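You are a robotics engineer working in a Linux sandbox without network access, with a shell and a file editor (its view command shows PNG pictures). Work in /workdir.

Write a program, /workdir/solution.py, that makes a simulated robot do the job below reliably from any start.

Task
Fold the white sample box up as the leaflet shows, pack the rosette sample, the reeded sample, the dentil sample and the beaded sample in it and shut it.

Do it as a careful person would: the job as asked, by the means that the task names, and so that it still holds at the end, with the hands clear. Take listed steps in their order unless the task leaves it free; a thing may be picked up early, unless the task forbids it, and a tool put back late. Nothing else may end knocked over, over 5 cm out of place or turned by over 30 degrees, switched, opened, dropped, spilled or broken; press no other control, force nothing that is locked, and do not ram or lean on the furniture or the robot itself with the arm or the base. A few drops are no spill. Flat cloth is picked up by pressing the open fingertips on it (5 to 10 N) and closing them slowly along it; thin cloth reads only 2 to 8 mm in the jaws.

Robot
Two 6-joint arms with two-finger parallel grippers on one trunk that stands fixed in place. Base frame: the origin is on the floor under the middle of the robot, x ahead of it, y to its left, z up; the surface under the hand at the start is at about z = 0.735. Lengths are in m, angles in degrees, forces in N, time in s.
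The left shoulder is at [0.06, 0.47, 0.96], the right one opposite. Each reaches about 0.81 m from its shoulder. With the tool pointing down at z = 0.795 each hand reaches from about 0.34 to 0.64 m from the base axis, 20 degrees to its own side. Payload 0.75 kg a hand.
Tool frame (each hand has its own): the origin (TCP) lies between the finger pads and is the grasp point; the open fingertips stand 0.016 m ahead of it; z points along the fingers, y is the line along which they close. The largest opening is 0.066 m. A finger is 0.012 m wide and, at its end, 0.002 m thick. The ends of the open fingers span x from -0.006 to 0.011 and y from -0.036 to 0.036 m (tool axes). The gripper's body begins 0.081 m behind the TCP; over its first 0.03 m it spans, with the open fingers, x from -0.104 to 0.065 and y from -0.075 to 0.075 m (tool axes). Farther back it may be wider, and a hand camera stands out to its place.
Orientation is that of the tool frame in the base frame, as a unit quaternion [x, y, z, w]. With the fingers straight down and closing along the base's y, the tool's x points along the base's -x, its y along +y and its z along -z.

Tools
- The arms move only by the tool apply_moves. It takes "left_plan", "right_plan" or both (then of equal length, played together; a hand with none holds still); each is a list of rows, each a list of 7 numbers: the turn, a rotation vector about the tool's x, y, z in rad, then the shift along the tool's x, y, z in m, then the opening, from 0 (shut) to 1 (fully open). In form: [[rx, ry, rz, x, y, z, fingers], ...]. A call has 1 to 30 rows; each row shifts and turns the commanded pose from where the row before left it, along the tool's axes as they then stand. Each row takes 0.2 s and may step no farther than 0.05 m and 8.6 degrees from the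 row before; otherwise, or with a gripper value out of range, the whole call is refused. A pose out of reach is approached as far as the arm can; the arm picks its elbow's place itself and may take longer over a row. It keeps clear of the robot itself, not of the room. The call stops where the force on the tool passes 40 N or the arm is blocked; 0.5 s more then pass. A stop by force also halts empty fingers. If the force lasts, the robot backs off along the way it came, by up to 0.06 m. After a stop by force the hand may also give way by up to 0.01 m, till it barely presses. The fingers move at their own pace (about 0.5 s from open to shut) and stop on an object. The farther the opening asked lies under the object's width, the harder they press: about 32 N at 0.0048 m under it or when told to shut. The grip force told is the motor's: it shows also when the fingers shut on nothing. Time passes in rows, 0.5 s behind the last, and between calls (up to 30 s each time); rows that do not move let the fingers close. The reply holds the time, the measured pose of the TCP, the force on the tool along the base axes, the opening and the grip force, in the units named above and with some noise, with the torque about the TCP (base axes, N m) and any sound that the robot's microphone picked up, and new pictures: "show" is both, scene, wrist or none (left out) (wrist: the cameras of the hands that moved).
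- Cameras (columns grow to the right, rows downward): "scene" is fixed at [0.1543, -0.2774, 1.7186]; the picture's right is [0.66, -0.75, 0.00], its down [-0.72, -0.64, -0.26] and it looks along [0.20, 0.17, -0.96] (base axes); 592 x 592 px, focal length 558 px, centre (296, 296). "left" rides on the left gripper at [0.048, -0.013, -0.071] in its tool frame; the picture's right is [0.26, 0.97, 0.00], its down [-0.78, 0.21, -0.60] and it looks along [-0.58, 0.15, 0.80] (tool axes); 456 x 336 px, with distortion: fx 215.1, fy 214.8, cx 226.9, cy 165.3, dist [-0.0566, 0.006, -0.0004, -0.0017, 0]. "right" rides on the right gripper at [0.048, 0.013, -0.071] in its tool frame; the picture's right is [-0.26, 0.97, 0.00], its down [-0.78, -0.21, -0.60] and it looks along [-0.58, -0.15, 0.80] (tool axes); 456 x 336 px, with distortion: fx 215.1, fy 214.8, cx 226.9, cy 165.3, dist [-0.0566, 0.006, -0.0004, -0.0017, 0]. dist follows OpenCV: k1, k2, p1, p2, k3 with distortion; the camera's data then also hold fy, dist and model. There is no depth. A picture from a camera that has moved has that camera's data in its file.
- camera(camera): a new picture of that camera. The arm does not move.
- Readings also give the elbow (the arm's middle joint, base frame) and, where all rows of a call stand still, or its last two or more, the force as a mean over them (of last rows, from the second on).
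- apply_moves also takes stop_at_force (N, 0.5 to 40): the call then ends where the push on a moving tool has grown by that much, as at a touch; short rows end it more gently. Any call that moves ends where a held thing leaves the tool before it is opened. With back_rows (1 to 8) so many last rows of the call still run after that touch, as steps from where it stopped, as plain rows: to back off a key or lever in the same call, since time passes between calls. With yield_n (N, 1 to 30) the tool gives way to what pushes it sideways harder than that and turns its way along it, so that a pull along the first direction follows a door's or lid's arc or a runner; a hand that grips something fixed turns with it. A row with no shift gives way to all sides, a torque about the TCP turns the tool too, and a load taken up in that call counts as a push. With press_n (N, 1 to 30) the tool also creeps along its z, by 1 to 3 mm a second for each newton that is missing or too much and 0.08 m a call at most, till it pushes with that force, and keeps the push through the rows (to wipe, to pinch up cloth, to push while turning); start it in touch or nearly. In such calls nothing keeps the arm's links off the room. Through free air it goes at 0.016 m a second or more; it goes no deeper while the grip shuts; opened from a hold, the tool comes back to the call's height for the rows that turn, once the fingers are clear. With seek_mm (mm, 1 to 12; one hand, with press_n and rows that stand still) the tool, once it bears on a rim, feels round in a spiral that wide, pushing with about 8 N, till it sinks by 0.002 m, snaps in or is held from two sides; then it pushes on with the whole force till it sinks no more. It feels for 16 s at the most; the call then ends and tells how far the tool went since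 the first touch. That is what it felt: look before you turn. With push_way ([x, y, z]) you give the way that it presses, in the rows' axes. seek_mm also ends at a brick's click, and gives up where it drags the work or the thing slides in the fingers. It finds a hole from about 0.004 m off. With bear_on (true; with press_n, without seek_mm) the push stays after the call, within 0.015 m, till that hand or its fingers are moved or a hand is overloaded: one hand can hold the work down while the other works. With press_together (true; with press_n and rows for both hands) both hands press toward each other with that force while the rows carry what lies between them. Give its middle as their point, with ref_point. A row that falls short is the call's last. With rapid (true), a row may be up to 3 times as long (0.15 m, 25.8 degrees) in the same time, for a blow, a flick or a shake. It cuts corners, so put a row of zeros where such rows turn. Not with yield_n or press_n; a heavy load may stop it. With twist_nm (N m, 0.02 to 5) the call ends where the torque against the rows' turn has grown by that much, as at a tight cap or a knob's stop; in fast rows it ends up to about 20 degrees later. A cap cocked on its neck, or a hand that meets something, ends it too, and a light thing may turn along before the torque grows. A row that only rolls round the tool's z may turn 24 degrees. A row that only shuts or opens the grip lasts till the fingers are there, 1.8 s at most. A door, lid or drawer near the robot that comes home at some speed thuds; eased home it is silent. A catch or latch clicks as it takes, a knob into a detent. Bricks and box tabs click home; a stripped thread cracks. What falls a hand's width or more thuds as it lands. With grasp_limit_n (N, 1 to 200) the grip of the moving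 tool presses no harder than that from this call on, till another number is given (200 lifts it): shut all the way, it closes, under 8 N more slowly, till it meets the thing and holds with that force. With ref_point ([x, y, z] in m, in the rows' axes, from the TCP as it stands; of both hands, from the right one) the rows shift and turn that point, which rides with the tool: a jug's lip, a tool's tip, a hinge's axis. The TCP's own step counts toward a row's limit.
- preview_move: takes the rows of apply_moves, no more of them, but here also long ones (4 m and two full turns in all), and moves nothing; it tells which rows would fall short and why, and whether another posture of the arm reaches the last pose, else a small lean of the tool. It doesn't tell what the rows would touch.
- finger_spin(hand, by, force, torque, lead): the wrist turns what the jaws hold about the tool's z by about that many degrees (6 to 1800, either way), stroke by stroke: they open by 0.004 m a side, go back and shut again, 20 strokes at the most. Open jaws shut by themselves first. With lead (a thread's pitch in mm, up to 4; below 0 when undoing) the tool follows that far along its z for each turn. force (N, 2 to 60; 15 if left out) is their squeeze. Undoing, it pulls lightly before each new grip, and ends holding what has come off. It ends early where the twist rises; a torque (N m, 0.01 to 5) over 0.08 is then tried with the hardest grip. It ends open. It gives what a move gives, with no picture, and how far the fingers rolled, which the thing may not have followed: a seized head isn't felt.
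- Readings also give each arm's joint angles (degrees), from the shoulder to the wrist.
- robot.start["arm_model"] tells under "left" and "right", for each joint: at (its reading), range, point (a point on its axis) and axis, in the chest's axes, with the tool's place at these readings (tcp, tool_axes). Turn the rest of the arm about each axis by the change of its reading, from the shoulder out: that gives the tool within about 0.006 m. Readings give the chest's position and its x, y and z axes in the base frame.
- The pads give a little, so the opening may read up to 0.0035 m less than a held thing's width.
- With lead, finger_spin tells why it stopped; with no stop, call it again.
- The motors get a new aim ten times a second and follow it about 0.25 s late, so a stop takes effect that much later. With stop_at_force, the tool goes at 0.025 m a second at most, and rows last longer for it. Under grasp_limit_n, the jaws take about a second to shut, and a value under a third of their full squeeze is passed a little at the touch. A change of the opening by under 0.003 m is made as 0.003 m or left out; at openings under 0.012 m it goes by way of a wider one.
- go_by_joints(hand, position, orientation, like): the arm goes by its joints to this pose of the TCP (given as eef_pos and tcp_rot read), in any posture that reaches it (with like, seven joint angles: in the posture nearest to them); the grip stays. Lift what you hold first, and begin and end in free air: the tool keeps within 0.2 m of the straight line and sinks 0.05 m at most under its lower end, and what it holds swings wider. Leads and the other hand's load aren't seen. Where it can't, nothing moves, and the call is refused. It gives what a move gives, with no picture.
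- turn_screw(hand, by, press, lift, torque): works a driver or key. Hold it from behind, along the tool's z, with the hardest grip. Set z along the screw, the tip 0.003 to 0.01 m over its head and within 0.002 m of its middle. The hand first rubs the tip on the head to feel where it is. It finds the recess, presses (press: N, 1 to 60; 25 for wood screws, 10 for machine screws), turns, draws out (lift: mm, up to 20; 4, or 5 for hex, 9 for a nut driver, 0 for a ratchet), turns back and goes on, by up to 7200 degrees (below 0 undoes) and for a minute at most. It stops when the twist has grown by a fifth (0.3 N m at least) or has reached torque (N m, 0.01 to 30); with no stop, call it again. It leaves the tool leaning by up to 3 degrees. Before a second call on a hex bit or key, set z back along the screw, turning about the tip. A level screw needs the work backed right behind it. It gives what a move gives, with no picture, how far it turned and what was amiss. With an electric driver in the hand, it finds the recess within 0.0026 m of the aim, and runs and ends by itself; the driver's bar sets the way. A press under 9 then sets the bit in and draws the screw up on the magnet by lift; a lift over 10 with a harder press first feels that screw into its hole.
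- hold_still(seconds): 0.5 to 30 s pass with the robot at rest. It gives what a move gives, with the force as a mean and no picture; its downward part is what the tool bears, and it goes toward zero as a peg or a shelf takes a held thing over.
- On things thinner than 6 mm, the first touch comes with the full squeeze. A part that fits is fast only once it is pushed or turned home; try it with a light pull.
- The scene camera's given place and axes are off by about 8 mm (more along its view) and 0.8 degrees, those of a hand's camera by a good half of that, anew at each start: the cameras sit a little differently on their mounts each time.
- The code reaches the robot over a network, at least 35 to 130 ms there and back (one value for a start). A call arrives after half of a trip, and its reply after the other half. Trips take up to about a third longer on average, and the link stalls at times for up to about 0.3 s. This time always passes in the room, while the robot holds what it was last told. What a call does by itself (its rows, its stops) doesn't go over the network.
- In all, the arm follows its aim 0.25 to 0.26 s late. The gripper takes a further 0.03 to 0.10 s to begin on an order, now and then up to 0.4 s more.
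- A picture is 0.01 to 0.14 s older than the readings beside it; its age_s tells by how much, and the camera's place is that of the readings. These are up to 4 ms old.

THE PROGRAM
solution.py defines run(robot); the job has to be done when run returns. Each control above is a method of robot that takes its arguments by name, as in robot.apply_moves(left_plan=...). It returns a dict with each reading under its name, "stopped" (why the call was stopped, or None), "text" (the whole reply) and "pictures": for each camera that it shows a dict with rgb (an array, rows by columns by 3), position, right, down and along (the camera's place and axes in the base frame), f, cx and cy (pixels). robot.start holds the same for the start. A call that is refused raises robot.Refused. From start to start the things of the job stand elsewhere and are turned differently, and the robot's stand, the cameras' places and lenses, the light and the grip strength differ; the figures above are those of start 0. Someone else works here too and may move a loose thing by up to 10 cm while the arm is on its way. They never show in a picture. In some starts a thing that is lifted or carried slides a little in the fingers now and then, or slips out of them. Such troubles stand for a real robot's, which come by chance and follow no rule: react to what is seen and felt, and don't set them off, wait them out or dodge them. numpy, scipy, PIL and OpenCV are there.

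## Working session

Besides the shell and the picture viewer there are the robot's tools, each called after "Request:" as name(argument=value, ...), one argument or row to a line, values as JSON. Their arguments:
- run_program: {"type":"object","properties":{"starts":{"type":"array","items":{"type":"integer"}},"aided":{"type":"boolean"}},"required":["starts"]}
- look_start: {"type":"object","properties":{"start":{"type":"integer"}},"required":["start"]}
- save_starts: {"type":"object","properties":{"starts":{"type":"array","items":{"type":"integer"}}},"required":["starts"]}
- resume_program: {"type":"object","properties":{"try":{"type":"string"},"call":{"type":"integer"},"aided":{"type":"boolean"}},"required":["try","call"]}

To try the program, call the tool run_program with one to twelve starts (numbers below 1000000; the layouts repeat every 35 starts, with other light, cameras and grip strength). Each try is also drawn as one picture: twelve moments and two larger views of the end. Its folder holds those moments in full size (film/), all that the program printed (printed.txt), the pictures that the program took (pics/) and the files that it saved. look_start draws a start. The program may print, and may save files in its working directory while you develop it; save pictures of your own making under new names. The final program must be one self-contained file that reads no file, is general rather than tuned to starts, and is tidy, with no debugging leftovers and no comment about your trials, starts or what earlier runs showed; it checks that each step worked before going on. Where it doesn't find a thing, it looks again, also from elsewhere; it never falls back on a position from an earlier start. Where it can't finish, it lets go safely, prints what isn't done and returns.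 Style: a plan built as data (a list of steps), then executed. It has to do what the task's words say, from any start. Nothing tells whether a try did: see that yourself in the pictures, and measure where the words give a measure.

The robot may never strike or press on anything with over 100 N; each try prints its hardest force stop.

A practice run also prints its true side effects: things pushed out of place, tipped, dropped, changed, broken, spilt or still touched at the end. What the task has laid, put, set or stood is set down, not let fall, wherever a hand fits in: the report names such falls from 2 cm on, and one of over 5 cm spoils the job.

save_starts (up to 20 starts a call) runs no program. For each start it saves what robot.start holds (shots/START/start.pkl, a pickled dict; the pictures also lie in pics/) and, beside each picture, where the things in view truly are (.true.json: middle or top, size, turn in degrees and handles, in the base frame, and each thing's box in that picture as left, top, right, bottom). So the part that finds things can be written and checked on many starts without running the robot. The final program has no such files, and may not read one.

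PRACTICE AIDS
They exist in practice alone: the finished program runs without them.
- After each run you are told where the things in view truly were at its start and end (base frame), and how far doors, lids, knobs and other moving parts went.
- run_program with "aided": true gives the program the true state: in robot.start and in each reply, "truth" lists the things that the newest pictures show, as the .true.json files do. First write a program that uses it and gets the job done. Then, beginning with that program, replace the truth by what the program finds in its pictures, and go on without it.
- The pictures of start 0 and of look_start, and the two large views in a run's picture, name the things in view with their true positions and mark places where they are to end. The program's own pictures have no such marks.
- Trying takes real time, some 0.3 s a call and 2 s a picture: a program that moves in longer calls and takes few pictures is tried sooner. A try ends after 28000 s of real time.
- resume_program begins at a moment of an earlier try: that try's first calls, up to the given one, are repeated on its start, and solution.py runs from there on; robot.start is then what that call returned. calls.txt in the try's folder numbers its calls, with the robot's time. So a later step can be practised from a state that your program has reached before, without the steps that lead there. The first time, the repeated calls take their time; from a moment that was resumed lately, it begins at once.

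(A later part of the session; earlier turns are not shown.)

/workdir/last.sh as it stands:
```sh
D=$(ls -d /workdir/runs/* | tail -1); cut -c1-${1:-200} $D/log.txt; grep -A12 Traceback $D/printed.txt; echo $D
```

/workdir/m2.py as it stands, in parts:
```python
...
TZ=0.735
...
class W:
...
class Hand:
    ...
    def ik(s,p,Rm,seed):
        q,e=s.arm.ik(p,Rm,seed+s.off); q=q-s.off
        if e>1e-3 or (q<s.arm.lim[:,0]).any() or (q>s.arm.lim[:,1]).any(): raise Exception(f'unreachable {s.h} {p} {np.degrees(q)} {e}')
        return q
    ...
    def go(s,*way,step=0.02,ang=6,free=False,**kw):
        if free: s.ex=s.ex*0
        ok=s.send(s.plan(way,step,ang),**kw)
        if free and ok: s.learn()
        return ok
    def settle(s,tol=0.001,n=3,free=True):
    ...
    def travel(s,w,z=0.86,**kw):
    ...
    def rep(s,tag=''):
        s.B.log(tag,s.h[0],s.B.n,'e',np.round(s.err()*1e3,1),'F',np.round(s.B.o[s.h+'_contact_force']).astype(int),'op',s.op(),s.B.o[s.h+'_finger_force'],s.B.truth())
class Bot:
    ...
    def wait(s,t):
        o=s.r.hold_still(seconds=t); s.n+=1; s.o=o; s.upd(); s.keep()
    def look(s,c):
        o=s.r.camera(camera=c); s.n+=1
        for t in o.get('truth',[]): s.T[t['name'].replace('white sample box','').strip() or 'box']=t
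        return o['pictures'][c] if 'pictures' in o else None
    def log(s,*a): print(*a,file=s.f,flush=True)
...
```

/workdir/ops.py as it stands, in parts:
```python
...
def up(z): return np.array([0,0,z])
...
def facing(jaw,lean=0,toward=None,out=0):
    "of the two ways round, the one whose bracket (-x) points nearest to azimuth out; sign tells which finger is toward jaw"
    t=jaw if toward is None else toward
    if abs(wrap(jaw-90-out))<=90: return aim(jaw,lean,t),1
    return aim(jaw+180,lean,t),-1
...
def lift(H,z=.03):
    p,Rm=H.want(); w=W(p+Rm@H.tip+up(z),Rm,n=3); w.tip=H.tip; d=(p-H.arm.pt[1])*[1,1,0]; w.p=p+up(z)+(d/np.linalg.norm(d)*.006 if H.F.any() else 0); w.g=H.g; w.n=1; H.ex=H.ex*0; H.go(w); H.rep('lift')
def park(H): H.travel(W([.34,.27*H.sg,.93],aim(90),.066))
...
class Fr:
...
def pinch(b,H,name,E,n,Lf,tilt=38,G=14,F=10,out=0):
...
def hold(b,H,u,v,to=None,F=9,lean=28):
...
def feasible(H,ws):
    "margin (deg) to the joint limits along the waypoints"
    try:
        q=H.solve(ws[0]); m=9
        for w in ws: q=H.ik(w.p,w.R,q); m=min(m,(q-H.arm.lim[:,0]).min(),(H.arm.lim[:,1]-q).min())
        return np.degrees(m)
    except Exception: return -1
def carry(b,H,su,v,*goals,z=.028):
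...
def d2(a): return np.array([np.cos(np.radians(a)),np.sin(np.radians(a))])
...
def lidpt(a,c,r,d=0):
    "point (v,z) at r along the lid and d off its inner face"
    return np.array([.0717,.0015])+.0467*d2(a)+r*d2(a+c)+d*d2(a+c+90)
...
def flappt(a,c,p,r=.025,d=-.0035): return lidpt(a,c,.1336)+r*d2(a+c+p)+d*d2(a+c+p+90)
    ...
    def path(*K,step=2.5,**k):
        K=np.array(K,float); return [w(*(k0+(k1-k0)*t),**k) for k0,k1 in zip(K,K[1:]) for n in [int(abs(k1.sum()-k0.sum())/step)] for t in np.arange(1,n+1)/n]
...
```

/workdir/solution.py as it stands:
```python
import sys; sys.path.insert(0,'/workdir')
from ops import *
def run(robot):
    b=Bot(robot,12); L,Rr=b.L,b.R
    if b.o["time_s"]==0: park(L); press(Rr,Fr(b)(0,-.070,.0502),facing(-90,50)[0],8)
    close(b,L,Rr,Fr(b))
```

View /workdir/v/all_scene.png

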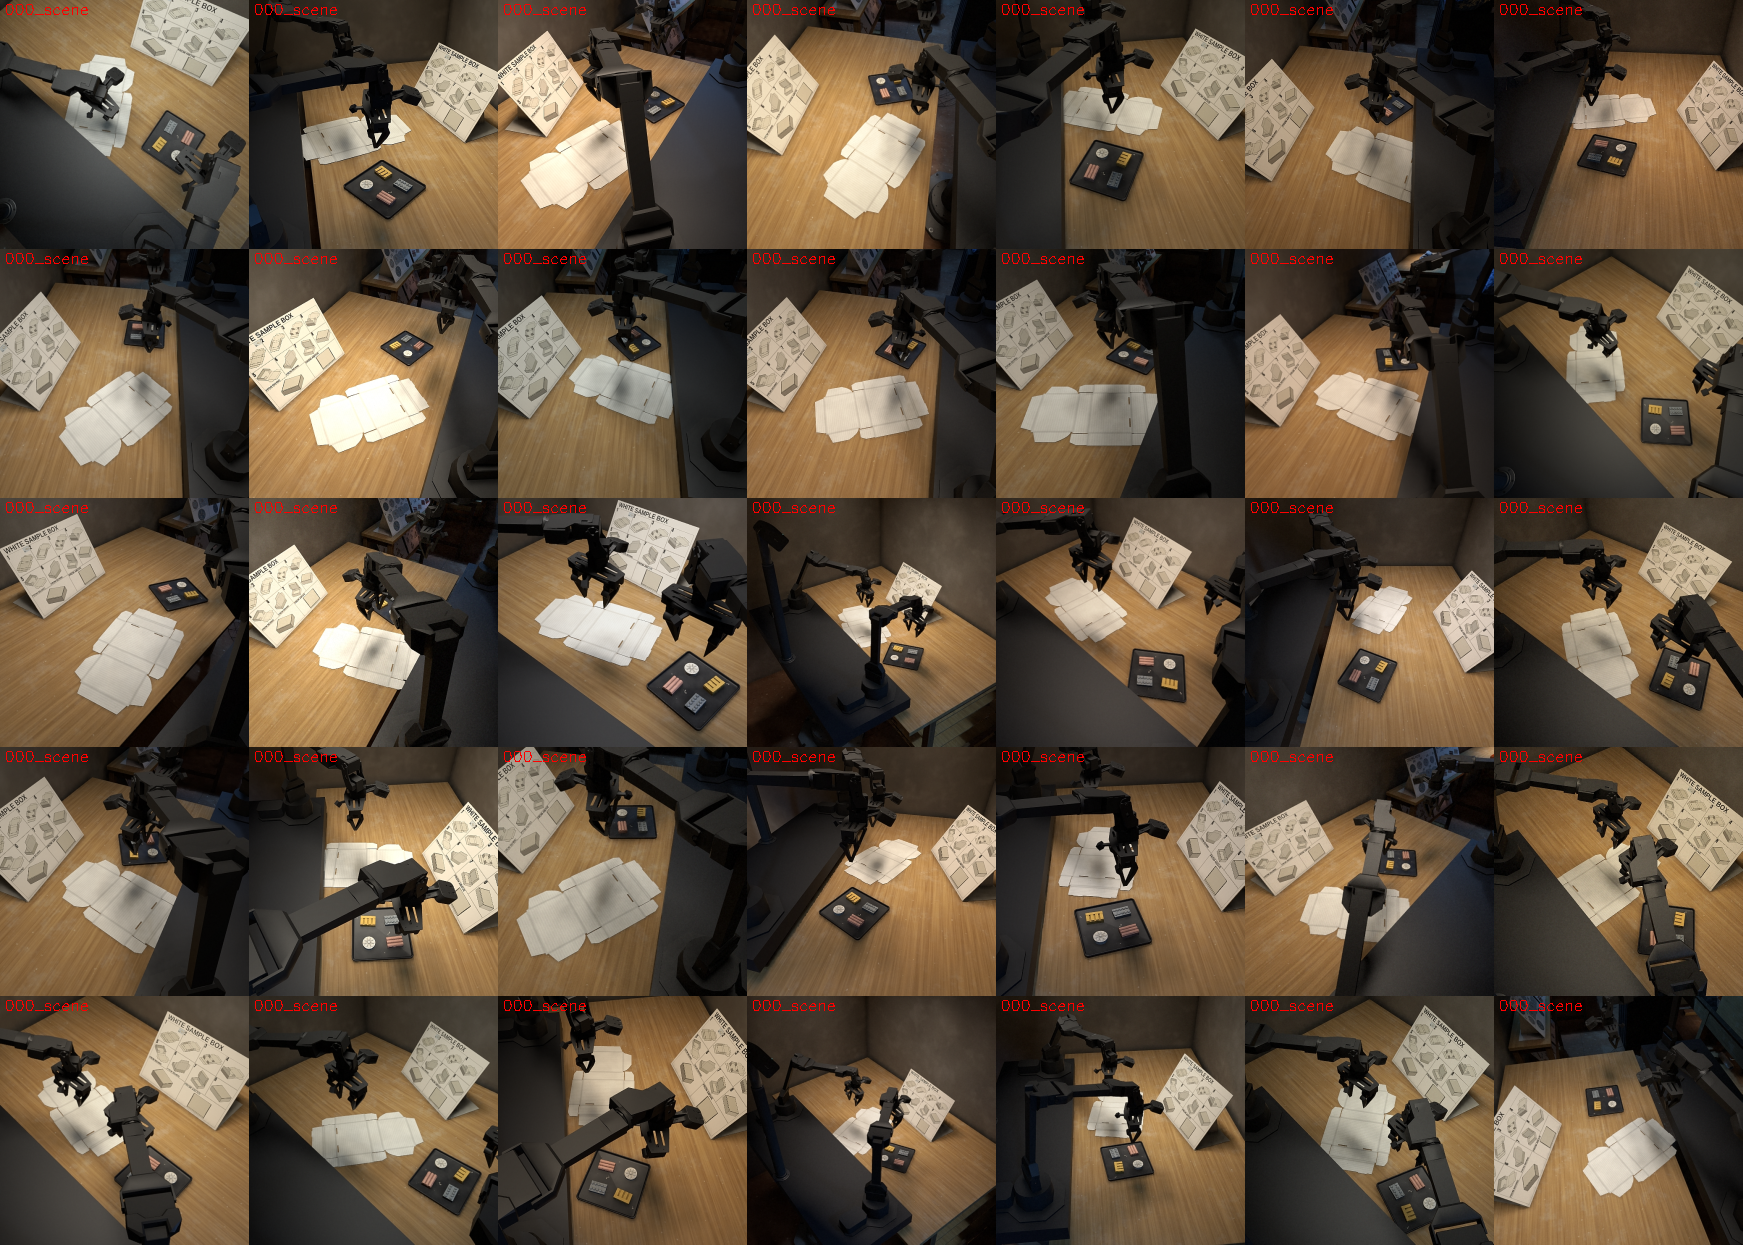

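View /workdir/v/all_left.png

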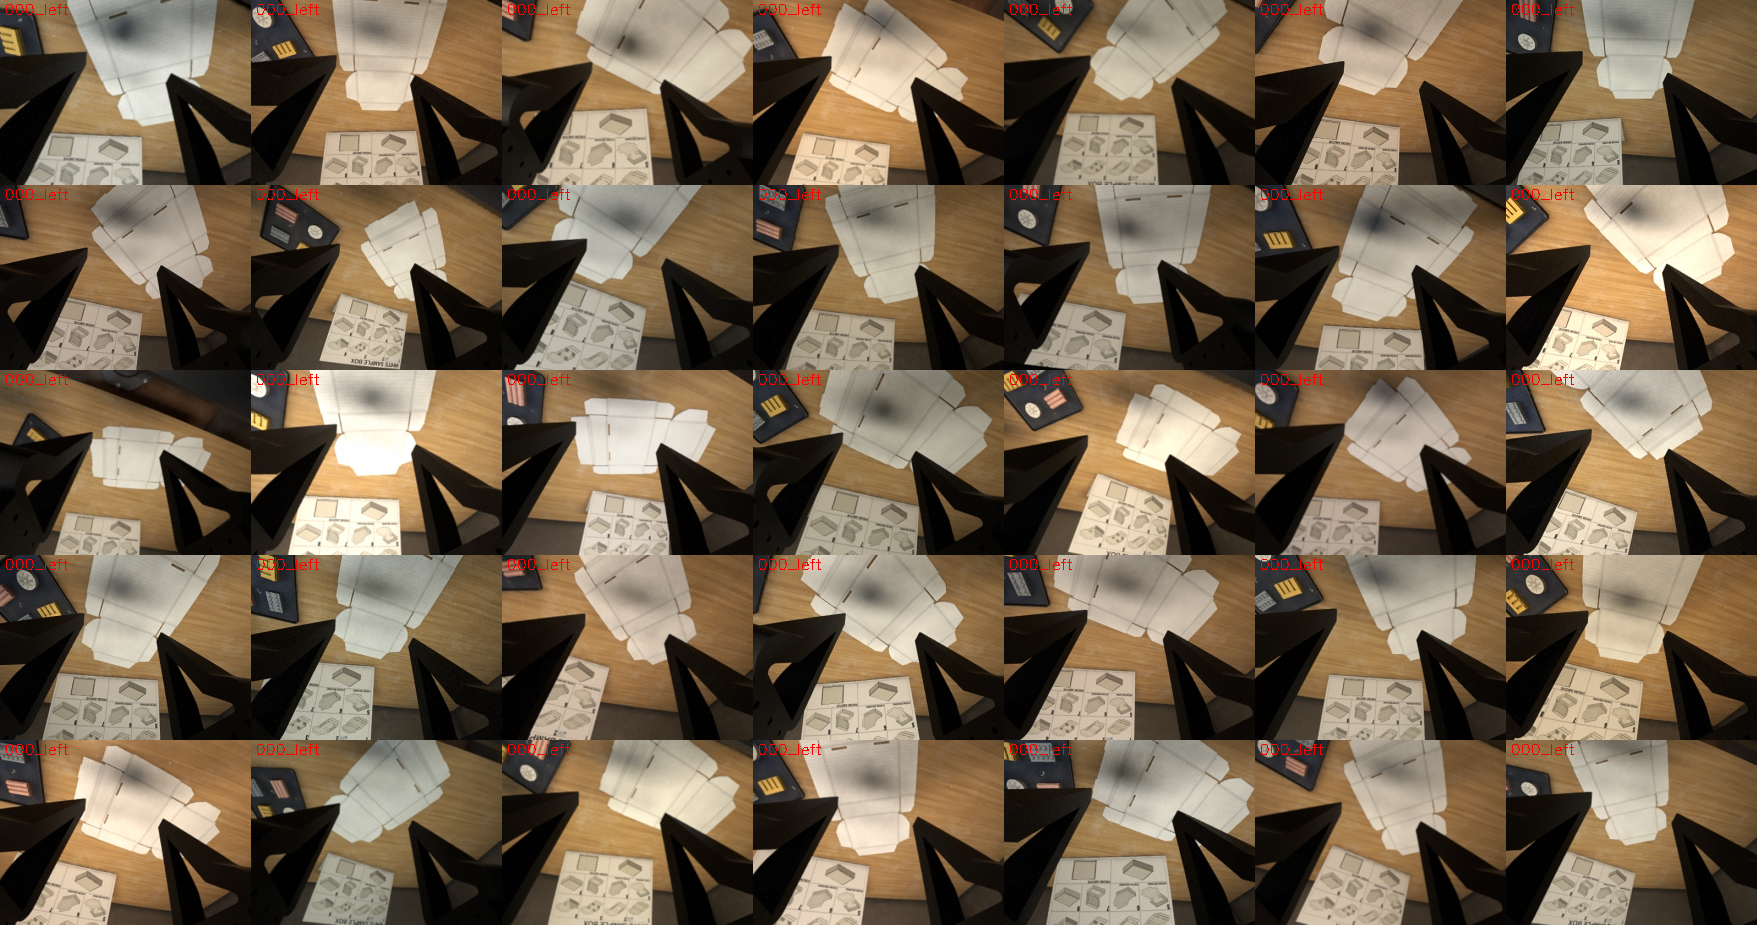

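```bash
cd /workdir; for r in 019 020 021 024 027 028; do echo "== $r"; tail -n +4 runs/${r}_start12/solution.py; done; tail -5 runs/023_start12/log.txt; tail -3 runs/023_start12/calls.txt | cut -c1-200; grep -n "" runs/027_start12/log.txt | cut -c1-170 | sed -n 1,60p
```

```text
== 019
    b=Bot(robot,12); L,Rr=b.L,b.R
    t=np.array(b.T['sample tray']['centre']); t[2]=.739
    park(L)
    drag(Rr,t,[.40,-.45,.739],aim(120))
    for i in range(3):
        if abs(Fr(b).yaw+90)>4: turn(b,np.array([.318+.058,0.04]),-90+3*np.sign(-90-Fr(b).yaw))
    park(Rr)
    hold(b,L,0,0,(.318,.05),F=0); lift(L)
    pinch(b,L,'left side',(-.1395,0),180,.048,tilt=42); park(L)
    hold(b,Rr,.0,0)
    sweep(b,L,Fr(b),(-.0916,0),180,.038,16,144,44,90,op=.02)
    park(L); lift(Rr)
    hold(b,Rr,0,0,(.318,-.05),F=0); lift(Rr)
    pinch(b,Rr,'right side',(.1395,0),0,.048,tilt=42); park(Rr)
    hold(b,L,.0,0)
    sweep(b,Rr,Fr(b),(.0916,0),0,.038,16,144,44,-90,op=.02)
    park(Rr); lift(L); hold(b,L,-.025,0)
    ear(b,Rr,1,1); ear(b,Rr,1,-1); park(Rr); lift(L); park(L)
    hold(b,Rr,.025,0,(.318,.04))
    ear(b,L,-1,1); ear(b,L,-1,-1); park(L); lift(Rr); park(Rr); b.look('scene')
== 020
    b=Bot(robot,12); L,Rr=b.L,b.R
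    lift(L); park(L); park(Rr)
    carry(b,Rr,1,-.03,(.35,-.01),0)
    hold(b,L,0,.15,F=8)
    ear(b,Rr,1,-1); ear(b,Rr,-1,-1); park(Rr); lift(L)
    hold(b,Rr,0,-.145,F=8)
    ear(b,L,1,1); ear(b,L,-1,1); park(L); lift(Rr); park(Rr); b.look('scene')
== 021
    b=Bot(robot,12); L,Rr=b.L,b.R
    park(L)
    pinch(b,Rr,'inner',(0,-.170),-90,.045,tilt=42); park(Rr)
    f=Fr(b); press(L,f(-.045,0.005,.003),facing(90,28,out=180)[0],12)
    roll(b,Rr,.025); park(Rr); lift(L); park(L); b.look('scene')
== 024
    b=Bot(robot,12); L,Rr=b.L,b.R
    lift(L); park(L)
    carry(b,Rr,-1,.04,(.485,0,90)); park(Rr)
    pinch(b,L,'wing',(.1275,.195),0,.0405,tilt=42); park(L)
    hold(b,Rr,0,.19)
    sweep(b,L,Fr(b),(.087,.195),0,.031,16,152,44,90,op=.02)
    park(L); lift(Rr)
    pinch(b,Rr,'wing',(-.1275,.195),180,.0405,tilt=42); park(Rr)
    hold(b,L,0,.19)
    sweep(b,Rr,Fr(b),(-.087,.195),180,.031,16,152,44,-90,op=.02)
    park(Rr); lift(L); park(L)
    carry(b,Rr,-1,.04,(.35,-.06,0)); park(Rr)
    pinch(b,L,'flap',(0,.290),90,.038,tilt=42); park(L)
    hold(b,Rr,0,.17)
    sweep(b,L,Fr(b),(0,.252),90,.029,16,156,44,90,op=.02)
    park(L); lift(Rr); hold(b,Rr,0,.02,F=10)
    prelift(b,L); park(L); b.look('scene')
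== 027
    b=Bot(robot,12); L,Rr=b.L,b.R
    sweep(b,L,Fr(b),(0,.252),90,.029,16,102,44,90,op=.02,wait=8)
    park(L); lift(Rr); hold(b,Rr,0,.02,F=10)
    prelift(b,L); f=Fr(b)
    lidstart(b,L,f,11,0,52); L.settle(.002); lidsweep(b,L,f,[(11,0,52),(40,5,60),(66,8,60),(86,9,55)],step=2); b.wait(6)
    lidsweep(b,L,f,[(86,9,55),(35,0,60)],F=0); park(L); lift(Rr); f=Fr(b)
    press(Rr,f(0,-.070,.0502),facing(f.yaw-90,55)[0],8)
    close(b,L,Rr,Fr(b))
== 028
    b=Bot(robot,12); L,Rr=b.L,b.R
    lift(Rr); f=Fr(b)
    press(Rr,f(0,-.070,.0502),facing(f.yaw-90,50)[0],8)
    close(b,L,Rr,Fr(b))
[-0.0023  0.0056  0.0503]
STOP stopped in row 4 (right hand): the force on the tool passed its limit at 41 N (the readings are from after the stop); the commanded pose is now the me
20 r 6 e [-0.  0. -0.] F [0 1 1] op 0.0005 0.6 | 0.353 -0.004 y2 rs=90 rfe=90 fw=89 wt=91 iw=88 rbe=86 ls=89 lfe=90 lbe=87
[-0.0023  0.0057  0.0507]
free r 7 e [0.  1.2 0.3] F [ 2  3 -8] op 0.0 0.1 | 0.353 -0.005 y2 rs=90 rfe=90 fw=89 wt=91 iw=88 rbe=86 ls=89 lfe=90 lbe=87
209 460.2 s apply_moves
210 463.8 s apply_moves
211 463.9 s camera
1:restored /workdir/runs/024_start12/state.pkl
2:start l 3 e [ 0.4  0.2 -0.7] F [-8  2  7] op 0.0198 0.0 | 0.353 -0.060 y0 rs=90 rfe=90 fw=89 wt=91 iw=88 rbe=85 ls=89 lfe=90 lbe=87 llw=92 rlw=88 lf=19
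3:under l 4 e [1.  0.  1.3] F [-8  4  8] op 0.02 0.4 | 0.353 -0.060 y0 rs=90 rfe=90 fw=89 wt=91 iw=88 rbe=85 ls=89 lfe=90 lbe=87 llw=92 rlw=88 lf=19
4:33 l 5 e [ 1.5 -1.   0.7] F [  5   1 -13] op 0.0203 1.1 | 0.353 -0.060 y0 rs=90 rfe=90 fw=89 wt=91 iw=88 rbe=85 ls=89 lfe=90 lbe=87 llw=92 rlw=88 lf=37
5:59 l 6 e [ 0.8  0.6 -1.5] F [ -1   7 -11] op 0.021 2.9 | 0.353 -0.060 y0 rs=90 rfe=90 fw=89 wt=91 iw=88 rbe=85 ls=89 lfe=90 lbe=87 llw=92 rlw=88 lf=53
6:85 l 7 e [1.  0.6 0. ] F [  1   5 -10] op 0.0205 1.9 | 0.353 -0.060 y0 rs=90 rfe=90 fw=89 wt=91 iw=88 rbe=85 ls=89 lfe=90 lbe=87 llw=92 rlw=88 lf=81
7:102 l 8 e [ 1.  -0.6 -0.1] F [-8 10  6] op 0.0205 1.2 | 0.353 -0.060 y0 rs=90 rfe=90 fw=89 wt=91 iw=88 rbe=85 ls=89 lfe=90 lbe=87 llw=92 rlw=88 lf=102
8:end l 8 e [ 1.  -0.6 -0.1] F [-8 10  6] op 0.0205 1.2 | 0.353 -0.060 y0 rs=90 rfe=90 fw=89 wt=91 iw=88 rbe=85 ls=89 lfe=90 lbe=87 llw=92 rlw=88 lf=102
9:back l 10 e [-3.9 -3.7  5.8] F [ 2 -3  5] op 0.0198 0.1 | 0.353 -0.060 y0 rs=90 rfe=90 fw=89 wt=91 iw=88 rbe=85 ls=89 lfe=90 lbe=87 llw=92 rlw=88 lf=61
10:press r 16 e [ 0.4 -0.7  0.6] F [-11 -15  26] op 0.0 17.2 | 0.350 -0.067 y0 rs=90 rfe=90 fw=89 wt=91 iw=88 rbe=85 ls=89 lfe=90 lbe=87 llw=92 rlw=88 lf=61
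11:grip l 20 e [ 3.7 -0.4 -0.7] F [-9  3  4] op 0.0025 9.8 | 0.350 -0.067 y0 rs=90 rfe=90 fw=89 wt=91 iw=88 rbe=85 ls=89 lfe=90 lbe=87 llw=92 rlw=88 lf=62
12:26 l 21 e [-0.6  1.  -1.8] F [-6 10 -1] op 0.0025 9.8 | 0.350 -0.065 y1 rs=90 rfe=90 fw=89 wt=91 iw=88 rbe=85 bw=16 ls=89 lfe=90 lbe=87 llw=92 l=11 rlw=88 lf=61
13:50 l 22 e [-0.1  3.5 -3.9] F [-9 18  0] op 0.0025 10.4 | 0.350 -0.065 y1 rs=90 rfe=90 fw=89 wt=91 iw=88 rbe=85 bw=37 ls=89 lfe=90 lbe=87 llw=92 l=14 rlw=88 lf=64
14:down l 24 e [-0.1  1.7 -3. ] F [11 -8 -5] op 0.0025 10.3 | 0.350 -0.065 y1 rs=90 rfe=90 fw=89 wt=91 iw=88 rbe=85 bw=19 ls=89 lfe=90 lbe=87 llw=92 l=2 rlw=88 lf=66
15:free l 26 e [-1.7 -0.4 -2.6] F [ 0  0 -8] op 0.0205 0.1 | 0.350 -0.065 y1 rs=90 rfe=90 fw=89 wt=91 iw=88 rbe=85 bw=15 ls=89 lfe=90 lbe=87 llw=92 rlw=88 lf=61
16:start l 28 e [-2.9 -4.4  5. ] F [-6  4  7] op 0.0 17.4 | 0.350 -0.065 y1 rs=90 rfe=90 fw=89 wt=91 iw=88 rbe=85 bw=15 ls=89 lfe=90 lbe=87 llw=92 rlw=88 lf=61
17:[40.  5. 60.] l 30 e [-2.2 -1.5  1.1] F [ 0  3 -9] op 0.0 18.1 | 0.351 -0.065 y1 rs=90 rfe=90 fw=89 wt=91 iw=88 rbe=85 bw=37 ls=89 lfe=90 lbe=87 llw=92 l=9 rlw=88 lf=6
18:[66.  8. 60.] l 31 e [-1.1  0.1 -3.1] F [-8  9  4] op 0.0 17.6 | 0.351 -0.065 y1 rs=90 rfe=90 fw=89 wt=91 iw=88 rbe=88 bw=64 ls=89 lfe=90 lbe=88 llw=92 l=10 rlw=88 lf=
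19:[86.  9. 55.] l 32 e [-1.2  0.9 -3. ] F [-7 12  2] op 0.0 17.5 | 0.351 -0.065 y1 rs=90 rfe=90 fw=89 wt=91 iw=88 rbe=89 bw=84 ls=89 lfe=90 lbe=89 llw=92 l=10 rlw=88 lf=
20:[35.  0. 60.] l 34 e [-1.6  0.4 -0.4] F [ 1 -2  6] op 0.0 17.4 | 0.351 -0.064 y1 rs=90 rfe=90 fw=89 wt=91 iw=88 rbe=86 bw=41 ls=89 lfe=90 lbe=87 llw=92 rlw=88 lf=61
21:press r 39 e [-0.3  1.2  0.9] F [ 2 -1 16] op 0.0 17.7 | 0.346 -0.071 y0 rs=90 rfe=90 fw=90 wt=91 iw=88 rbe=86 bw=40 ls=89 lfe=90 lbe=87 llw=92 rlw=88 lf=61
22:start l 41 e [-0.8  0.9 -2.2] F [-8  6  6] op 0.0 12.9 | 0.346 -0.071 y0 rs=90 rfe=90 fw=90 wt=91 iw=88 rbe=86 bw=40 ls=89 lfe=90 lbe=87 llw=92 rlw=88 lf=61
23:[70.  4. 55.] l 44 e [-0.4 -0.4  0.8] F [-8 10  3] op 0.0 12.6 | 0.346 -0.071 y0 rs=90 rfe=90 fw=90 wt=91 iw=88 rbe=88 bw=70 ls=89 lfe=90 lbe=87 llw=92 l=4 rlw=88 lf=6
24:[89. 20. 50.] l 45 e [ 0.5  2.7 -0.9] F [-9 12  2] op 0.0 13.0 | 0.346 -0.071 y0 t1 rs=90 rfe=90 fw=90 wt=91 iw=88 rbe=90 bw=90 ls=89 lfe=90 lbe=87 llw=92 l=15 rlw=88 
25:[89.5 60.  45. ] l 46 e [-0.8  3.1 -5.1] F [-8 14  4] op 0.0 12.9 | 0.346 -0.071 y0 rs=90 rfe=90 fw=90 wt=91 iw=88 rbe=90 bw=90 ls=89 lfe=90 lbe=87 llw=92 l=60 rlw=88 
26:ajar l 49 e [ 0.2  0.4 -0.7] F [ 0 -2 -6] op 0.0 13.5 | 0.346 -0.071 y0 rs=90 rfe=90 fw=90 wt=91 iw=88 rbe=90 bw=90 ls=89 lfe=90 lbe=90 llw=92 l=58 rlw=88 lf=60
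27:ready r 52 e [-1.3 -0.2 -0.2] F [10  4 -8] op 0.0 16.6 | 0.347 -0.077 y0 rs=90 rfe=90 fw=89 wt=91 iw=88 rbe=90 bw=90 ls=89 lfe=90 lbe=90 llw=92 l=56 rlw=88 lf=60
28:tucked r 53 e [ 0.7 -2.8 -3. ] F [ -6 -10   4] op 0.0 17.1 | 0.348 -0.079 y0 rs=90 rfe=90 fw=89 wt=91 iw=88 rbe=90 bw=90 ls=89 lfe=90 lbe=90 llw=92 l=54 rlw=88 lf=68
29:in l 54 e [ 4.2 -2.  15.6] F [-7 16 12] op 0.0 13.6 | 0.351 -0.083 y-1 rs=89 rfe=90 fw=89 wt=91 iw=88 rbe=90 bw=90 ls=89 lfe=90 lbe=90 llw=92 l=65 rlw=88 lf=83
30:in r 54 e [ 2.5 -7.  -5.8] F [-6 -9  2] op 0.0 17.1 | 0.351 -0.083 y-1 rs=89 rfe=90 fw=89 wt=91 iw=88 rbe=90 bw=90 ls=89 lfe=90 lbe=90 llw=92 l=65 rlw=88 lf=83
31:in l 55 e [ 4.7 -2.9 20.5] F [-10  19  16] op 0.0 13.0 | 0.352 -0.085 y-1 rs=89 rfe=90 fw=89 wt=91 iw=88 rbe=90 bw=90 ls=89 lfe=90 lbe=90 llw=92 l=65 rlw=88 lf=85
32:away r 56 e [-1.2  2.  -1.7] F [ 8  3 -9] op 0.0 17.8 | 0.350 -0.084 y-3 rs=89 rfe=90 fw=89 wt=91 iw=88 rbe=90 bw=89 ls=89 lfe=90 lbe=90 llw=92 l=74 rlw=88 lf=49
33:[90. 84. 40.] l 57 e [ 0.4  4.1 -2.5] F [-10  16   7] op 0.0 13.4 | 0.349 -0.084 y-3 rs=89 rfe=90 fw=89 wt=91 iw=88 rbe=90 bw=90 ls=89 lfe=90 lbe=90 llw=92 l=84 rlw=88
34:[90. 89. 35.] l 58 e [2.4 1.5 3. ] F [-11  18  11] op 0.0 13.4 | 0.351 -0.086 y-3 rs=89 rfe=90 fw=89 wt=91 iw=88 rbe=90 bw=91 ls=89 lfe=90 lbe=90 llw=92 l=86 rlw=88 lf
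35:press l 59 e [1.9 1.  2.6] F [ 6 -6 23] op 0.0 13.0 | 0.351 -0.087 y-3 rs=89 rfe=90 fw=89 wt=91 iw=88 rbe=90 bw=90 ls=89 lfe=90 lbe=90 llw=92 l=89 rlw=88 lf=-4
36:free l 62 e [ -1.1   4.2 -12.6] F [ 1  0 -7] op 0.0 12.9 | 0.348 -0.095 y-2 rs=90 rfe=90 fw=89 wt=91 iw=88 rbe=89 bw=78 ls=90 lfe=90 lbe=89 llw=90 l=60 rlw=88 lf=-9
37:rest l 63 e [-0.2  2.7 -2.6] F [ 5 -7 -3] op 0.0 13.4 | 0.347 -0.105 y0 rs=90 rfe=90 fw=89 wt=91 iw=88 rbe=88 bw=75 ls=90 lfe=90 lbe=89 llw=90 l=59 rlw=88 lf=-9
```

```bash
cd /workdir
cat >> ops.py <<'E'

def ang(b,n,d=0): return b.T[n]['now'] if n in b.T else d
def frame(z,y): z=z/np.linalg.norm(z); return np.c_[np.cross(y,z),y,z]
def raise_(b,H,u=0,wait=10):
    f=Fr(b)
    def w(a,c,p,l,d,F=1.5):
        back=108-l; e=a+c+p
        U=flappt(a,c,p,.038-d,-.0035) if e>back else flappt(a,c,p,.038,-.0035)-d*d2(back)
        U[1]=max(U[1],.004)
        return W(f(u,*U),facing(f.yaw+90,l)[0],F=F*(f.R@np.r_[0,d2(a+c+90)]),n=1)
    A=facing(f.yaw+90,45)[0]; S=f(u,.302,.004)
    H.travel(W(S+up(.03),A),grasp_limit_n=30); H.go(W(S+up(.003),A),step=.008,free=True); H.settle(.0015); H.rep('start')
    H.go(W(f(u,.285,.004),A,n=4)); H.rep('under')
    K=np.array([(0,0,18,45,.006),(2,2,22,45,.014),(8,5,24,55,.024),(20,7,24,62,.026),(50,8,22,62,.024),(88,9,22,55,.022)])
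    for k0,k1 in zip(K,K[1:]):
        n=int(max(5,(k1-k0)[:2].sum()/2)); H.go(*[w(*(k0+(k1-k0)*t)) for t in np.arange(1,n+1)/n]); H.rep(str(k1))
    b.wait(wait); k0,k1=K[-1],np.array([35,0,18,62,.02]); H.go(*[w(*(k0+(k1-k0)*t),F=0) for t in np.arange(1,17)/16]); H.rep('down')
def airwing(b,H,su,r=.033,v=.219,top=154,cant=12,wait=12):
    f=Fr(b); a=ang(b,'back wall',52); c=0; V=f.R@np.r_[0,d2(a+c)]; N=f.R@np.r_[0,d2(a+c+90)]; U=f.R[:,0]*su
    h=f(su*.087,*lidpt(a,c,v-.1184))
    def w(e,j,op=0,back=0,n=1):
        D=U*d2(e)[0]+N*d2(e)[1]; Y=-U*d2(e)[1]+N*d2(e)[0]; Z=-(V*d2(cant)[0]+D*d2(cant)[1])
        return W(h+D*r-Z*back,frame(Z,Y*j),op,n=n)
    m={j:feasible(H,[w(e,j) for e in range(0,top+1,11)]) for j in(1,-1)}; j=max(m,key=m.get); b.log(m)
    H.travel(w(0,j,.04,.04,None),z=.93,grasp_limit_n=8); H.go(w(0,j,.04,n=4),free=True); H.settle(.0015)
    H.go(w(0,j)); H.rep('grip')
    for ee in np.array_split(np.linspace(0,top,27)[1:],4): H.go(*[w(e,j) for e in ee]); H.rep('%.0f'%ee[-1])
    b.wait(wait); H.go(*[w(e,j) for e in np.linspace(top,.6*top,9)[1:]]); H.rep('back')
    H.go(w(.6*top,j,.016,n=2)); H.go(w(.6*top,j,.016,.05,n=3)); H.rep('free')
def airflap(b,H,top=102,drop=14,wait=8,u=0):
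    f=Fr(b); a0=ang(b,'back wall',52); p0=ang(b,'lid flap',18)
    def w(p,op=0,back=0,n=1):
        a=a0-drop*np.clip((p-p0)/(top-p0),0,1)
        return W(f(u,*flappt(a,0,p,.024+back,0)),facing(f.yaw+90,90-a-p)[0],op,n=n)
    b.log(feasible(H,[w(p) for p in np.linspace(p0,top,8)]))
    H.travel(w(p0,.04,.04,None),z=.95,grasp_limit_n=10); H.go(w(p0,.04,n=4),free=True); H.settle(.0015); H.go(w(p0)); H.rep('grip')
    for pp in np.array_split(np.linspace(p0,top,21)[1:],3): H.go(*[w(p) for p in pp]); H.rep('%.0f'%pp[-1])
    b.wait(wait); H.go(*[w(p) for p in np.linspace(top,.6*top,9)[1:]]); H.rep('back')
    H.go(w(.6*top,.02,n=2)); H.go(w(.6*top,.02,.05,n=3)); H.rep('free')
E
cat > solution.py <<'E'
import sys; sys.path.insert(0,'/workdir')
from ops import *
def run(robot):
    b=Bot(robot,12); L,Rr=b.L,b.R
    lift(L); park(L); park(Rr)
    carry(b,Rr,1,.0,(.35,-.06,0)); park(Rr)
    pinch(b,L,'flap',(0,.290),90,.038,tilt=42); park(L)
    hold(b,Rr,0,-.01,F=10)
    raise_(b,L); b.look('scene')
    airwing(b,L,1); b.look('scene'); airwing(b,L,-1); b.look('scene'); airflap(b,L); park(L); b.look('scene'); L.rep()
E
python3 mock.py 12 .35 0 0; grep -v "^[a-z0-9\[-].* [lr] [0-9]" /tmp/mock/log.txt
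```

```text
Traceback (most recent call last):
  File "/workdir/mock.py", line 50, in <module>
    runpy.run_path('/workdir/solution.py')['run'](Mock(int(sys.argv[1]))); print('mock ok')
    ~~~~~~~~~~~~~~~~~~~~~~~~~~~~~~~~~~~~~~~~~~~~~^^^^^^^^^^^^^^^^^^^^^^^^
  File "/workdir/solution.py", line 6, in run
    carry(b,Rr,1,.0,(.35,-.06,0)); park(Rr)
    ~~~~~^^^^^^^^^^^^^^^^^^^^^^^^
  File "/workdir/ops.py", line 89, in carry
    H.travel(W(P0+up(.035),A,.03),grasp_limit_n=10); H.go(W(P0,A,.03),step=.012,free=True); H.settle(.0015)
    ~~~~~~~~^^^^^^^^^^^^^^^^^^^^^^^^^^^^^^^^^^^^^^^
  File "/workdir/m2.py", line 87, in travel
    top=W(w.p,w.R,z=0,g=w.g); top.p=w.p-w.R[:,2]*max(0,z-w.p[2])/max(.5,-w.R[2,2]); q1=s.solve(top); q0=s.qd; g0=s.g
                                                                                       ~~~~~~~^^^^^
  File "/workdir/m2.py", line 39, in solve
    return s.ik(w.p,w.R,np.array([-a*s.sg,.5,1.,0,1.4,r*s.sg]))
           ~~~~^^^^^^^^^^^^^^^^^^^^^^^^^^^^^^^^^^^^^^^^^^^^^^^^
  File "/workdir/m2.py", line 35, in ik
    if e>1e-3 or (q<s.arm.lim[:,0]).any() or (q>s.arm.lim[:,1]).any(): raise Exception(f'unreachable {s.h} {p} {np.degrees(q)} {e}')
                                                                       ^^^^^^^^^^^^^^^^^^^^^^^^^^^^^^^^^^^^^^^^^^^^^^^^^^^^^^^^^^^^^
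Exception: unreachable right [ 0.4425 -0.0035  0.86  ] [ 49.5076  77.3719  -4.9435   3.1477 107.5453 140.5116] 0.004173581239928229
```

```bash
cd /workdir; sed -i 's/carry(b,Rr,1,.0,/carry(b,Rr,-1,.0,/' solution.py; python3 mock.py 12 .35 0 0 2>&1 | tail -12; grep -v "^.* [lr] [0-9]* e " /tmp/mock/log.txt
```

```text
mock ok
 z [-1.8373 -3.4055]
 z [4.7846 3.2622]
 z [-3.6992 -3.6992]
{1: -1, -1: np.float64(28.385386811212)}
{1: -1, -1: np.float64(14.347206635570185)}
6.009622483452493
```

Request:
resume_program(
  try="023_start12",
  call=210,
  aided=true,
)

```text
start 12: the program crashed; ended at 565 s after 46 calls; force stops 0; side effects: sample tray was pushed out of place; sample box is still touched; picture: runs/031_start12/film.png
truly, at the start (base frame, m): white sample box middle [0.343, 0.053, 0.736], turned -99.0 degrees; rosette sample middle [0.308, -0.267, 0.748], turned -66.0 degrees; white sample box inside top [0.344, 0.053, 0.738], turned -99.0 degrees; reeded sample middle [0.344, -0.349, 0.748], turned -62.0 degrees; dentil sample middle [0.384, -0.233, 0.748], turned -71.0 degrees; beaded sample middle [0.421, -0.315, 0.748], turned -63.0 degrees; white sample box right side middle [0.325, -0.061, 0.736], turned to 0.0 degrees (shut 90.0, open 0.0); white sample box right front ear middle [0.228, -0.045, 0.736], turned to -0.0 degrees (shut 90.0, open 0.0); white sample box front wall middle [0.249, 0.068, 0.736], turned to -0.0 degrees (shut 90.0, open 0.0); white sample box wall top middle [0.222, 0.072, 0.736], turned to -0.0 degrees (shut 90.0, open 0.0); white sample box inner wall middle [0.196, 0.076, 0.736], turned to 0.0 degrees (shut 90.0, open 0.0); white sample box right back ear middle [0.418, -0.076, 0.736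], turned to 0.0 degrees (shut 90.0, open 0.0); sample tray middle [0.364, -0.291, 0.741], turned -66.0 degrees; white sample box back wall middle [0.437, 0.038, 0.736], turned to -0.0 degrees (shut 90.0, open 0.0); white sample box left side middle [0.361, 0.167, 0.736], turned to 0.0 degrees (shut 90.0, open 0.0); white sample box left front ear middle [0.265, 0.182, 0.736], turned to -0.0 degrees (shut 90.0, open 0.0)
truly, at the end (base frame, m): white sample box middle [0.351, -0.06, 0.736], turned -1.0 degrees; rosette sample middle [0.346, -0.421, 0.748], turned -66.0 degrees; white sample box inside top [0.351, -0.058, 0.738], turned -1.0 degrees; beaded sample middle [0.459, -0.47, 0.748], turned -63.0 degrees; white sample box lid flap middle [0.355, 0.152, 0.877], turned to 22.9 degrees (shut 90.0, open 0.0); white sample box inner wall middle [0.35, -0.124, 0.76], turned to 88.2 degrees (shut 90.0, open 0.0); white sample box wall top middle [0.35, -0.128, 0.783], turned to 91.0 degrees (shut 90.0, open 0.0); white sample box right side middle [0.443, -0.061, 0.76], turned to 89.6 degrees (shut 90.0, open 0.0); white sample box left side middle [0.259, -0.058, 0.76], turned to 89.3 degrees (shut 90.0, open 0.0); white sample box lid middle [0.354, 0.095, 0.814], turned to 0.5 degrees (shut 90.0, open 0.0); white sample box back wall middle [0.353, 0.029, 0.752], turned to 42.6 degrees (shut 90.0, open 0.0); white sample box right back ear middle [0.417, 0.009, 0.76], turned to 85.9 degrees (shut 90.0, open 0.0); white sample box left back ear middle [0.287, 0.011, 0.76], turned to 87.4 degrees (shut 90.0, open 0.0); white sample box right lid wing middle [0.458, 0.096, 0.816], turned to 0.2 degrees (shut 90.0, open 0.0); white sample box left lid wing middle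 [0.249, 0.099, 0.816], turned to 0.3 degrees (shut 90.0, open 0.0); sample tray middle [0.402, -0.445, 0.741], turned -66.0 degrees
truly, parts that move: white sample box right side turns from 90 (shut) to 0 (open) degrees: 0 at the start, 0 to 89.7 on the way, 89.6 at the end; white sample box right front ear turns from 90 (shut) to 0 (open) degrees: -0 at the start, -0 to -0 on the way, -0 at the end; white sample box front wall turns from 90 (shut) to 0 (open) degrees: -0 at the start, -0 to 89.4 on the way, 89.4 at the end; white sample box wall top turns from 90 (shut) to 0 (open) degrees: -0 at the start, -0 to 91.1 on the way, 91 at the end; white sample box inner wall turns from 90 (shut) to 0 (open) degrees: 0 at the start, 0 to 88.2 on the way, 88.2 at the end; white sample box right back ear turns from 90 (shut) to 0 (open) degrees: 0 at the start, 0 to 89.4 on the way, 85.9 at the end; white sample box back wall turns from 90 (shut) to 0 (open) degrees: -0 at the start, -0.1 to 87.1 on the way, 42.6 at the end; white sample box left side turns from 90 (shut) to 0 (open) degrees: 0 at the start, 0 to 89.3 on the way, 89.3 at the end
Traceback (most recent call last):
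  File "solution.py", line 10, in run
    airwing(b,L,1); b.look('scene'); airwing(b,L,-1); b.look('scene'); airflap(b,L); park(L); b.look('scene'); L.rep()
    ~~~~~~~^^^^^^^
  File "/workdir/ops.py", line 197, in airwing
    H.travel(w(0,j,.04,.04,None),z=.93,grasp_limit_n=8); H.go(w(0,j,.04,n=4),free=True); H.settle(.0015)
    ~~~~~~~~^^^^^^^^^^^^^^^^^^^^^^^^^^^^^^^^^^^^^^^^^^^
  File "/workdir/m2.py", line 87, in travel
    top=W(w.p,w.R,z=0,g=w.g); top.p=w.p-w.R[:,2]*max(0,z-w.p[2])/max(.5,-w.R[2,2]); q1=s.solve(top); q0=s.qd; g0=s.g
                                                                                       ~~~~~~~^^^^^
  File "/workdir/m2.py", line 39, in solve
    return s.ik(w.p,w.R,np.array([-a*s.sg,.5,1.,0,1.4,r*s.sg]))
           ~~~~^^^^^^^^^^^^^^^^^^^^^^^^^^^^^^^^^^^^^^^^^^^^^^^^
  File "/workdir/m2.py", line 35, in ik
    if e>1e-3 or (q<s.arm.lim[:,0]).any() or (q>s.arm.lim[:,1]).any(): raise Exception(f'unreachable {s.h} {p} {np.degrees(q)} {e}')
                                                                       ^^^^^^^^^^^^^^^^^^^^^^^^^^^^^^^^^^^^^^^^^^^^^^^^^^^^^^^^^^^^^
Exception: unreachable left [0.5012 0.2202 0.93  ] [  12.8237   34.1058   78.1091   48.5264   78.4267 -190.7693] 1.778506203738325e-07
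```

```bash
cd /workdir; sh last.sh 170 | grep -v "^  " | sed 's/rs=90 rfe=90 fw=89 wt=91 iw=88//' | tail -26; tail -2 runs/031_start12/calls.txt
```

```text
carried r 11 e [-0.4 -0.6  1.1] F [ -6 -12   3] op 0.0025 9.4 | 0.350 -0.062 y0  rbe=86 ls=89 lfe=90 lbe=87
over l 18 e [-0.1 -1.1 -0.2] F [ 2 -3  6] op 0.052 0.0 | 0.350 -0.062 y0  rbe=86 ls=89 lfe=90 lbe=87
on l 19 e [-0.5 -0.1  0.1] F [-2  2 18] op 0.051 0.2 | 0.350 -0.063 y0  rbe=86 ls=89 lfe=90 lbe=87
 z [3.0433 0.8931]
closed l 20 e [-0.5 -1.5  0.3] F [ 0 -2  7] op 0.0432 7.3 | 0.350 -0.062 y0  rbe=86 ls=89 lfe=90 lbe=87
 z [3.3733 1.3265]
squeeze l 22 e [-0.4 -1.3  0.3] F [ 0 -2 14] op 0.0425 12.9 | 0.350 -0.062 y0  rbe=86 ls=89 lfe=90 lbe=87
 z [3.3281 1.349 ]
-6 l 23 e [-0.3 -1.7  0.6] F [-12   7  22] op 0.042 13.1 | 0.350 -0.062 y0  rbe=86 ls=89 lfe=90 lbe=87 lf=10
-16 l 24 e [1.2 0.  0.6] F [-13   9  22] op 0.0375 12.9 | 0.350 -0.062 y0  rbe=86 ls=89 lfe=90 lbe=87 lf=21
-27 l 25 e [ 2.7 -0.1  0.6] F [-15  10  20] op 0.0362 12.9 | 0.351 -0.062 y-1  rbe=86 ls=89 lfe=90 lbe=87 lf=31
-42 l 26 e [ 5.1 -0.1  0.6] F [-13  10  18] op 0.0357 13.4 | 0.352 -0.062 y-1  rbe=86 ls=89 lfe=90 lbe=87 lf=46
STOP stopped in row 2 (left hand): the held thing left the tool; the commanded pose is now the measured one
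free l 29 e [ 3.4  6.3 -6.3] F [ 10 -14  -7] op 0.046 0.2 | 0.350 -0.062 y-1  rbe=86 ls=89 lfe=90 lbe=87 lf=16
press r 33 e [1.2 4.3 0.5] F [-6 -7 23] op 0.0 11.7 | 0.350 -0.060 y-1  rbe=86 ls=89 lfe=90 lbe=87 lf=16
start l 37 e [ 0.9  0.2 -0.9] F [  8  -3 -10] op 0.0 18.2 | 0.350 -0.060 y-1  rbe=86 ls=89 lfe=90 lbe=87 lf=16
under l 38 e [ 1.9  1.8 -1.9] F [-8  6  8] op 0.0 18.2 | 0.351 -0.060 y-1  rbe=86 ls=89 lfe=90 lbe=87 lf=16
[ 2.     2.    22.    45.     0.014] l 39 e [ 2.3  3.5 -2.4] F [  5   2 -11] op 0.0 17.7 | 0.351 -0.060 y-1  rbe=86 ls=89 lfe=90 lbe=87 lf=2
[ 8.     5.    24.    55.     0.024] l 40 e [ 2.1  3.  -2.9] F [-1  4  6] op 0.0 18.0 | 0.351 -0.060 y-1  rbe=86 ls=89 lfe=90 lbe=87 l=5 lf=
[20.     7.    24.    62.     0.026] l 41 e [ 1.4  0.2 -1.4] F [  8   0 -11] op 0.0 18.1 | 0.351 -0.060 y-1  rbe=86 bw=14 ls=89 lfe=90 lbe=8
[50.     8.    22.    62.     0.024] l 42 e [ 3.7  1.6 -2.5] F [-1  3 -9] op 0.0 17.7 | 0.351 -0.060 y-1  rbe=86 bw=45 ls=89 lfe=90 lbe=87 l
[88.     9.    22.    55.     0.022] l 43 e [ 3.3  1.1 -2. ] F [-8 10  3] op 0.0 18.4 | 0.351 -0.060 y-1  rbe=89 bw=85 ls=89 lfe=90 lbe=89 l
down l 45 e [ 1.8  0.8 -2.6] F [ 0 -1  5] op 0.0 18.1 | 0.351 -0.060 y-1  rbe=86 bw=43 ls=89 lfe=90 lbe=87 lf=23
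{1: -1, -1: -1}
Traceback (most recent call last):
/workdir/runs/031_start12
255 564.6 s apply_moves
256 564.6 s camera
```

```bash
cd /workdir; cat > /tmp/t.py <<'E'
import sys; sys.path.insert(0,'/workdir')
from ops import *
import os; os.chdir('/tmp')
class Rb: start=pickle.load(open('/workdir/shots/12/start.pkl','rb'))
b=Bot(Rb,12); H=b.L
def path(su,a0,rise,cant,j,y0=-.06):
    ws=[]
    for e in range(0,155,11):
        a=a0+rise*min(1,e/90); V=np.r_[0,d2(a)]; N=np.r_[0,d2(a+90)]; U=np.array([su,0,0.]); h=np.r_[.35+su*.087,lidpt(a,0,.1)+[y0,TZ]]
        D=U*d2(e)[0]+N*d2(e)[1]; Y=-U*d2(e)[1]+N*d2(e)[0]; Z=-(V*d2(cant)[0]+D*d2(cant)[1])
        ws.append(W(h+D*.033,frame(Z,Y*j)))
    return ws
def qs(ws):
    q=H.arm.ik(ws[7].p,ws[7].R,np.array([-.0,.5,1.,0,1.4,0]))[0]; q[5]=(q[5]+np.pi)%(2*np.pi)-np.pi
    Q=[]
    for seq in (ws[7::-1],ws[7:]):
        k=q
        for w in seq: k=H.arm.ik(w.p,w.R,k)[0]; Q.append(k)
    Q=np.degrees(Q); return np.c_[Q.min(0),Q.max(0)][[1,3,4,5]].round().astype(int).tolist()
for su in(1,-1):
  for a0,rise,cant in((43,0,12),(43,0,0),(36,0,0),(50,0,0),(43,30,0),(43,30,12)):
    print(su,a0,rise,cant,[qs(path(su,a0,rise,cant,j)) for j in(1,-1)])
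E
python3 /tmp/t.py
```

```text
1 43 0 12 [[[22, 41], [42, 71], [27, 63], [5, 169]], [[21, 42], [41, 71], [26, 64], [-175, -11]]]
1 43 0 0 [[[27, 34], [63, 69], [43, 47], [3, 161]], [[26, 35], [62, 70], [42, 48], [-177, -18]]]
1 36 0 0 [[[30, 37], [75, 82], [47, 51], [-13, 147]], [[29, 38], [74, 83], [47, 51], [-193, -32]]]
1 50 0 0 [[[26, 33], [49, 54], [41, 47], [22, 177]], [[25, 34], [48, 54], [41, 48], [-158, -3]]]
1 43 30 0 [[[33, 40], [13, 64], [47, 67], [67, 161]], [[34, 41], [13, 63], [48, 68], [-112, -18]]]
1 43 30 12 [[[32, 49], [-2, 56], [56, 84], [79, 169]], [[32, 52], [-2, 55], [56, 86], [-100, -11]]]
-1 43 0 12 [[[5, 18], [52, 151], [11, 44], [-264, -41]], [[5, 18], [54, 147], [12, 44], [-82, 138]]]
-1 43 0 0 [[[8, 14], [87, 108], [28, 34], [-231, -61]], [[9, 14], [89, 106], [29, 33], [-49, 117]]]
-1 36 0 0 [[[12, 18], [102, 121], [38, 42], [-250, -81]], [[13, 18], [104, 119], [39, 42], [-69, 97]]]
-1 50 0 0 [[[7, 13], [63, 80], [23, 30], [-199, -35]], [[7, 12], [65, 79], [24, 29], [-19, 143]]]
-1 43 30 0 [[[7, 22], [10, 108], [23, 52], [-231, 25]], [[7, 21], [11, 106], [24, 50], [-49, 205]]]
-1 43 30 12 [[[5, 30], [2, 151], [7, 70], [-264, 21]], [[5, 29], [2, 147], [8, 69], [-82, 201]]]
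```

```bash
cd /workdir; python3 - <<'E'
s=open('m2.py').read()
s=s.replace("""        return s.ik(w.p,w.R,np.array([-a*s.sg,.5,1.,0,1.4,r*s.sg]))""","""        q=s.arm.ik(w.p,w.R,np.array([-a*s.sg,.5,1.,0,1.4,r*s.sg]))[0]; q=(q+np.pi)%(2*np.pi)-np.pi
        if q[4]<0: q[3:]=[q[3]+np.pi,-q[4],q[5]+np.pi]
        return s.ik(w.p,w.R,(q-s.off+np.pi)%(2*np.pi)-np.pi)""")
open('m2.py','w').write(s)
s=open('ops.py').read()
s=s.replace("top=154,cant=12","top=154,cant=0").replace("'back wall',52","'back wall',43")
open('ops.py','w').write(s)
E
cat > solution.py <<'E'
import sys; sys.path.insert(0,'/workdir')
from ops import *
def run(robot):
    b=Bot(robot,12); L,Rr=b.L,b.R
    if b.o['time_s']==0: hold(b,Rr,0,-.01,F=10)
    airwing(b,L,1); b.look('scene'); airwing(b,L,-1); b.look('scene'); airflap(b,L); park(L); b.look('scene'); L.rep()
E
python3 mock.py 12 .35 -.06 0 2>&1 | tail -12; grep -v "^.* [lr] [0-9]* e " /tmp/mock/log.txt
```

```text
mock ok
{1: np.float64(15.857664208816448), -1: -1}
{1: -1, -1: np.float64(37.22048982600936)}
21.58847355328961
```

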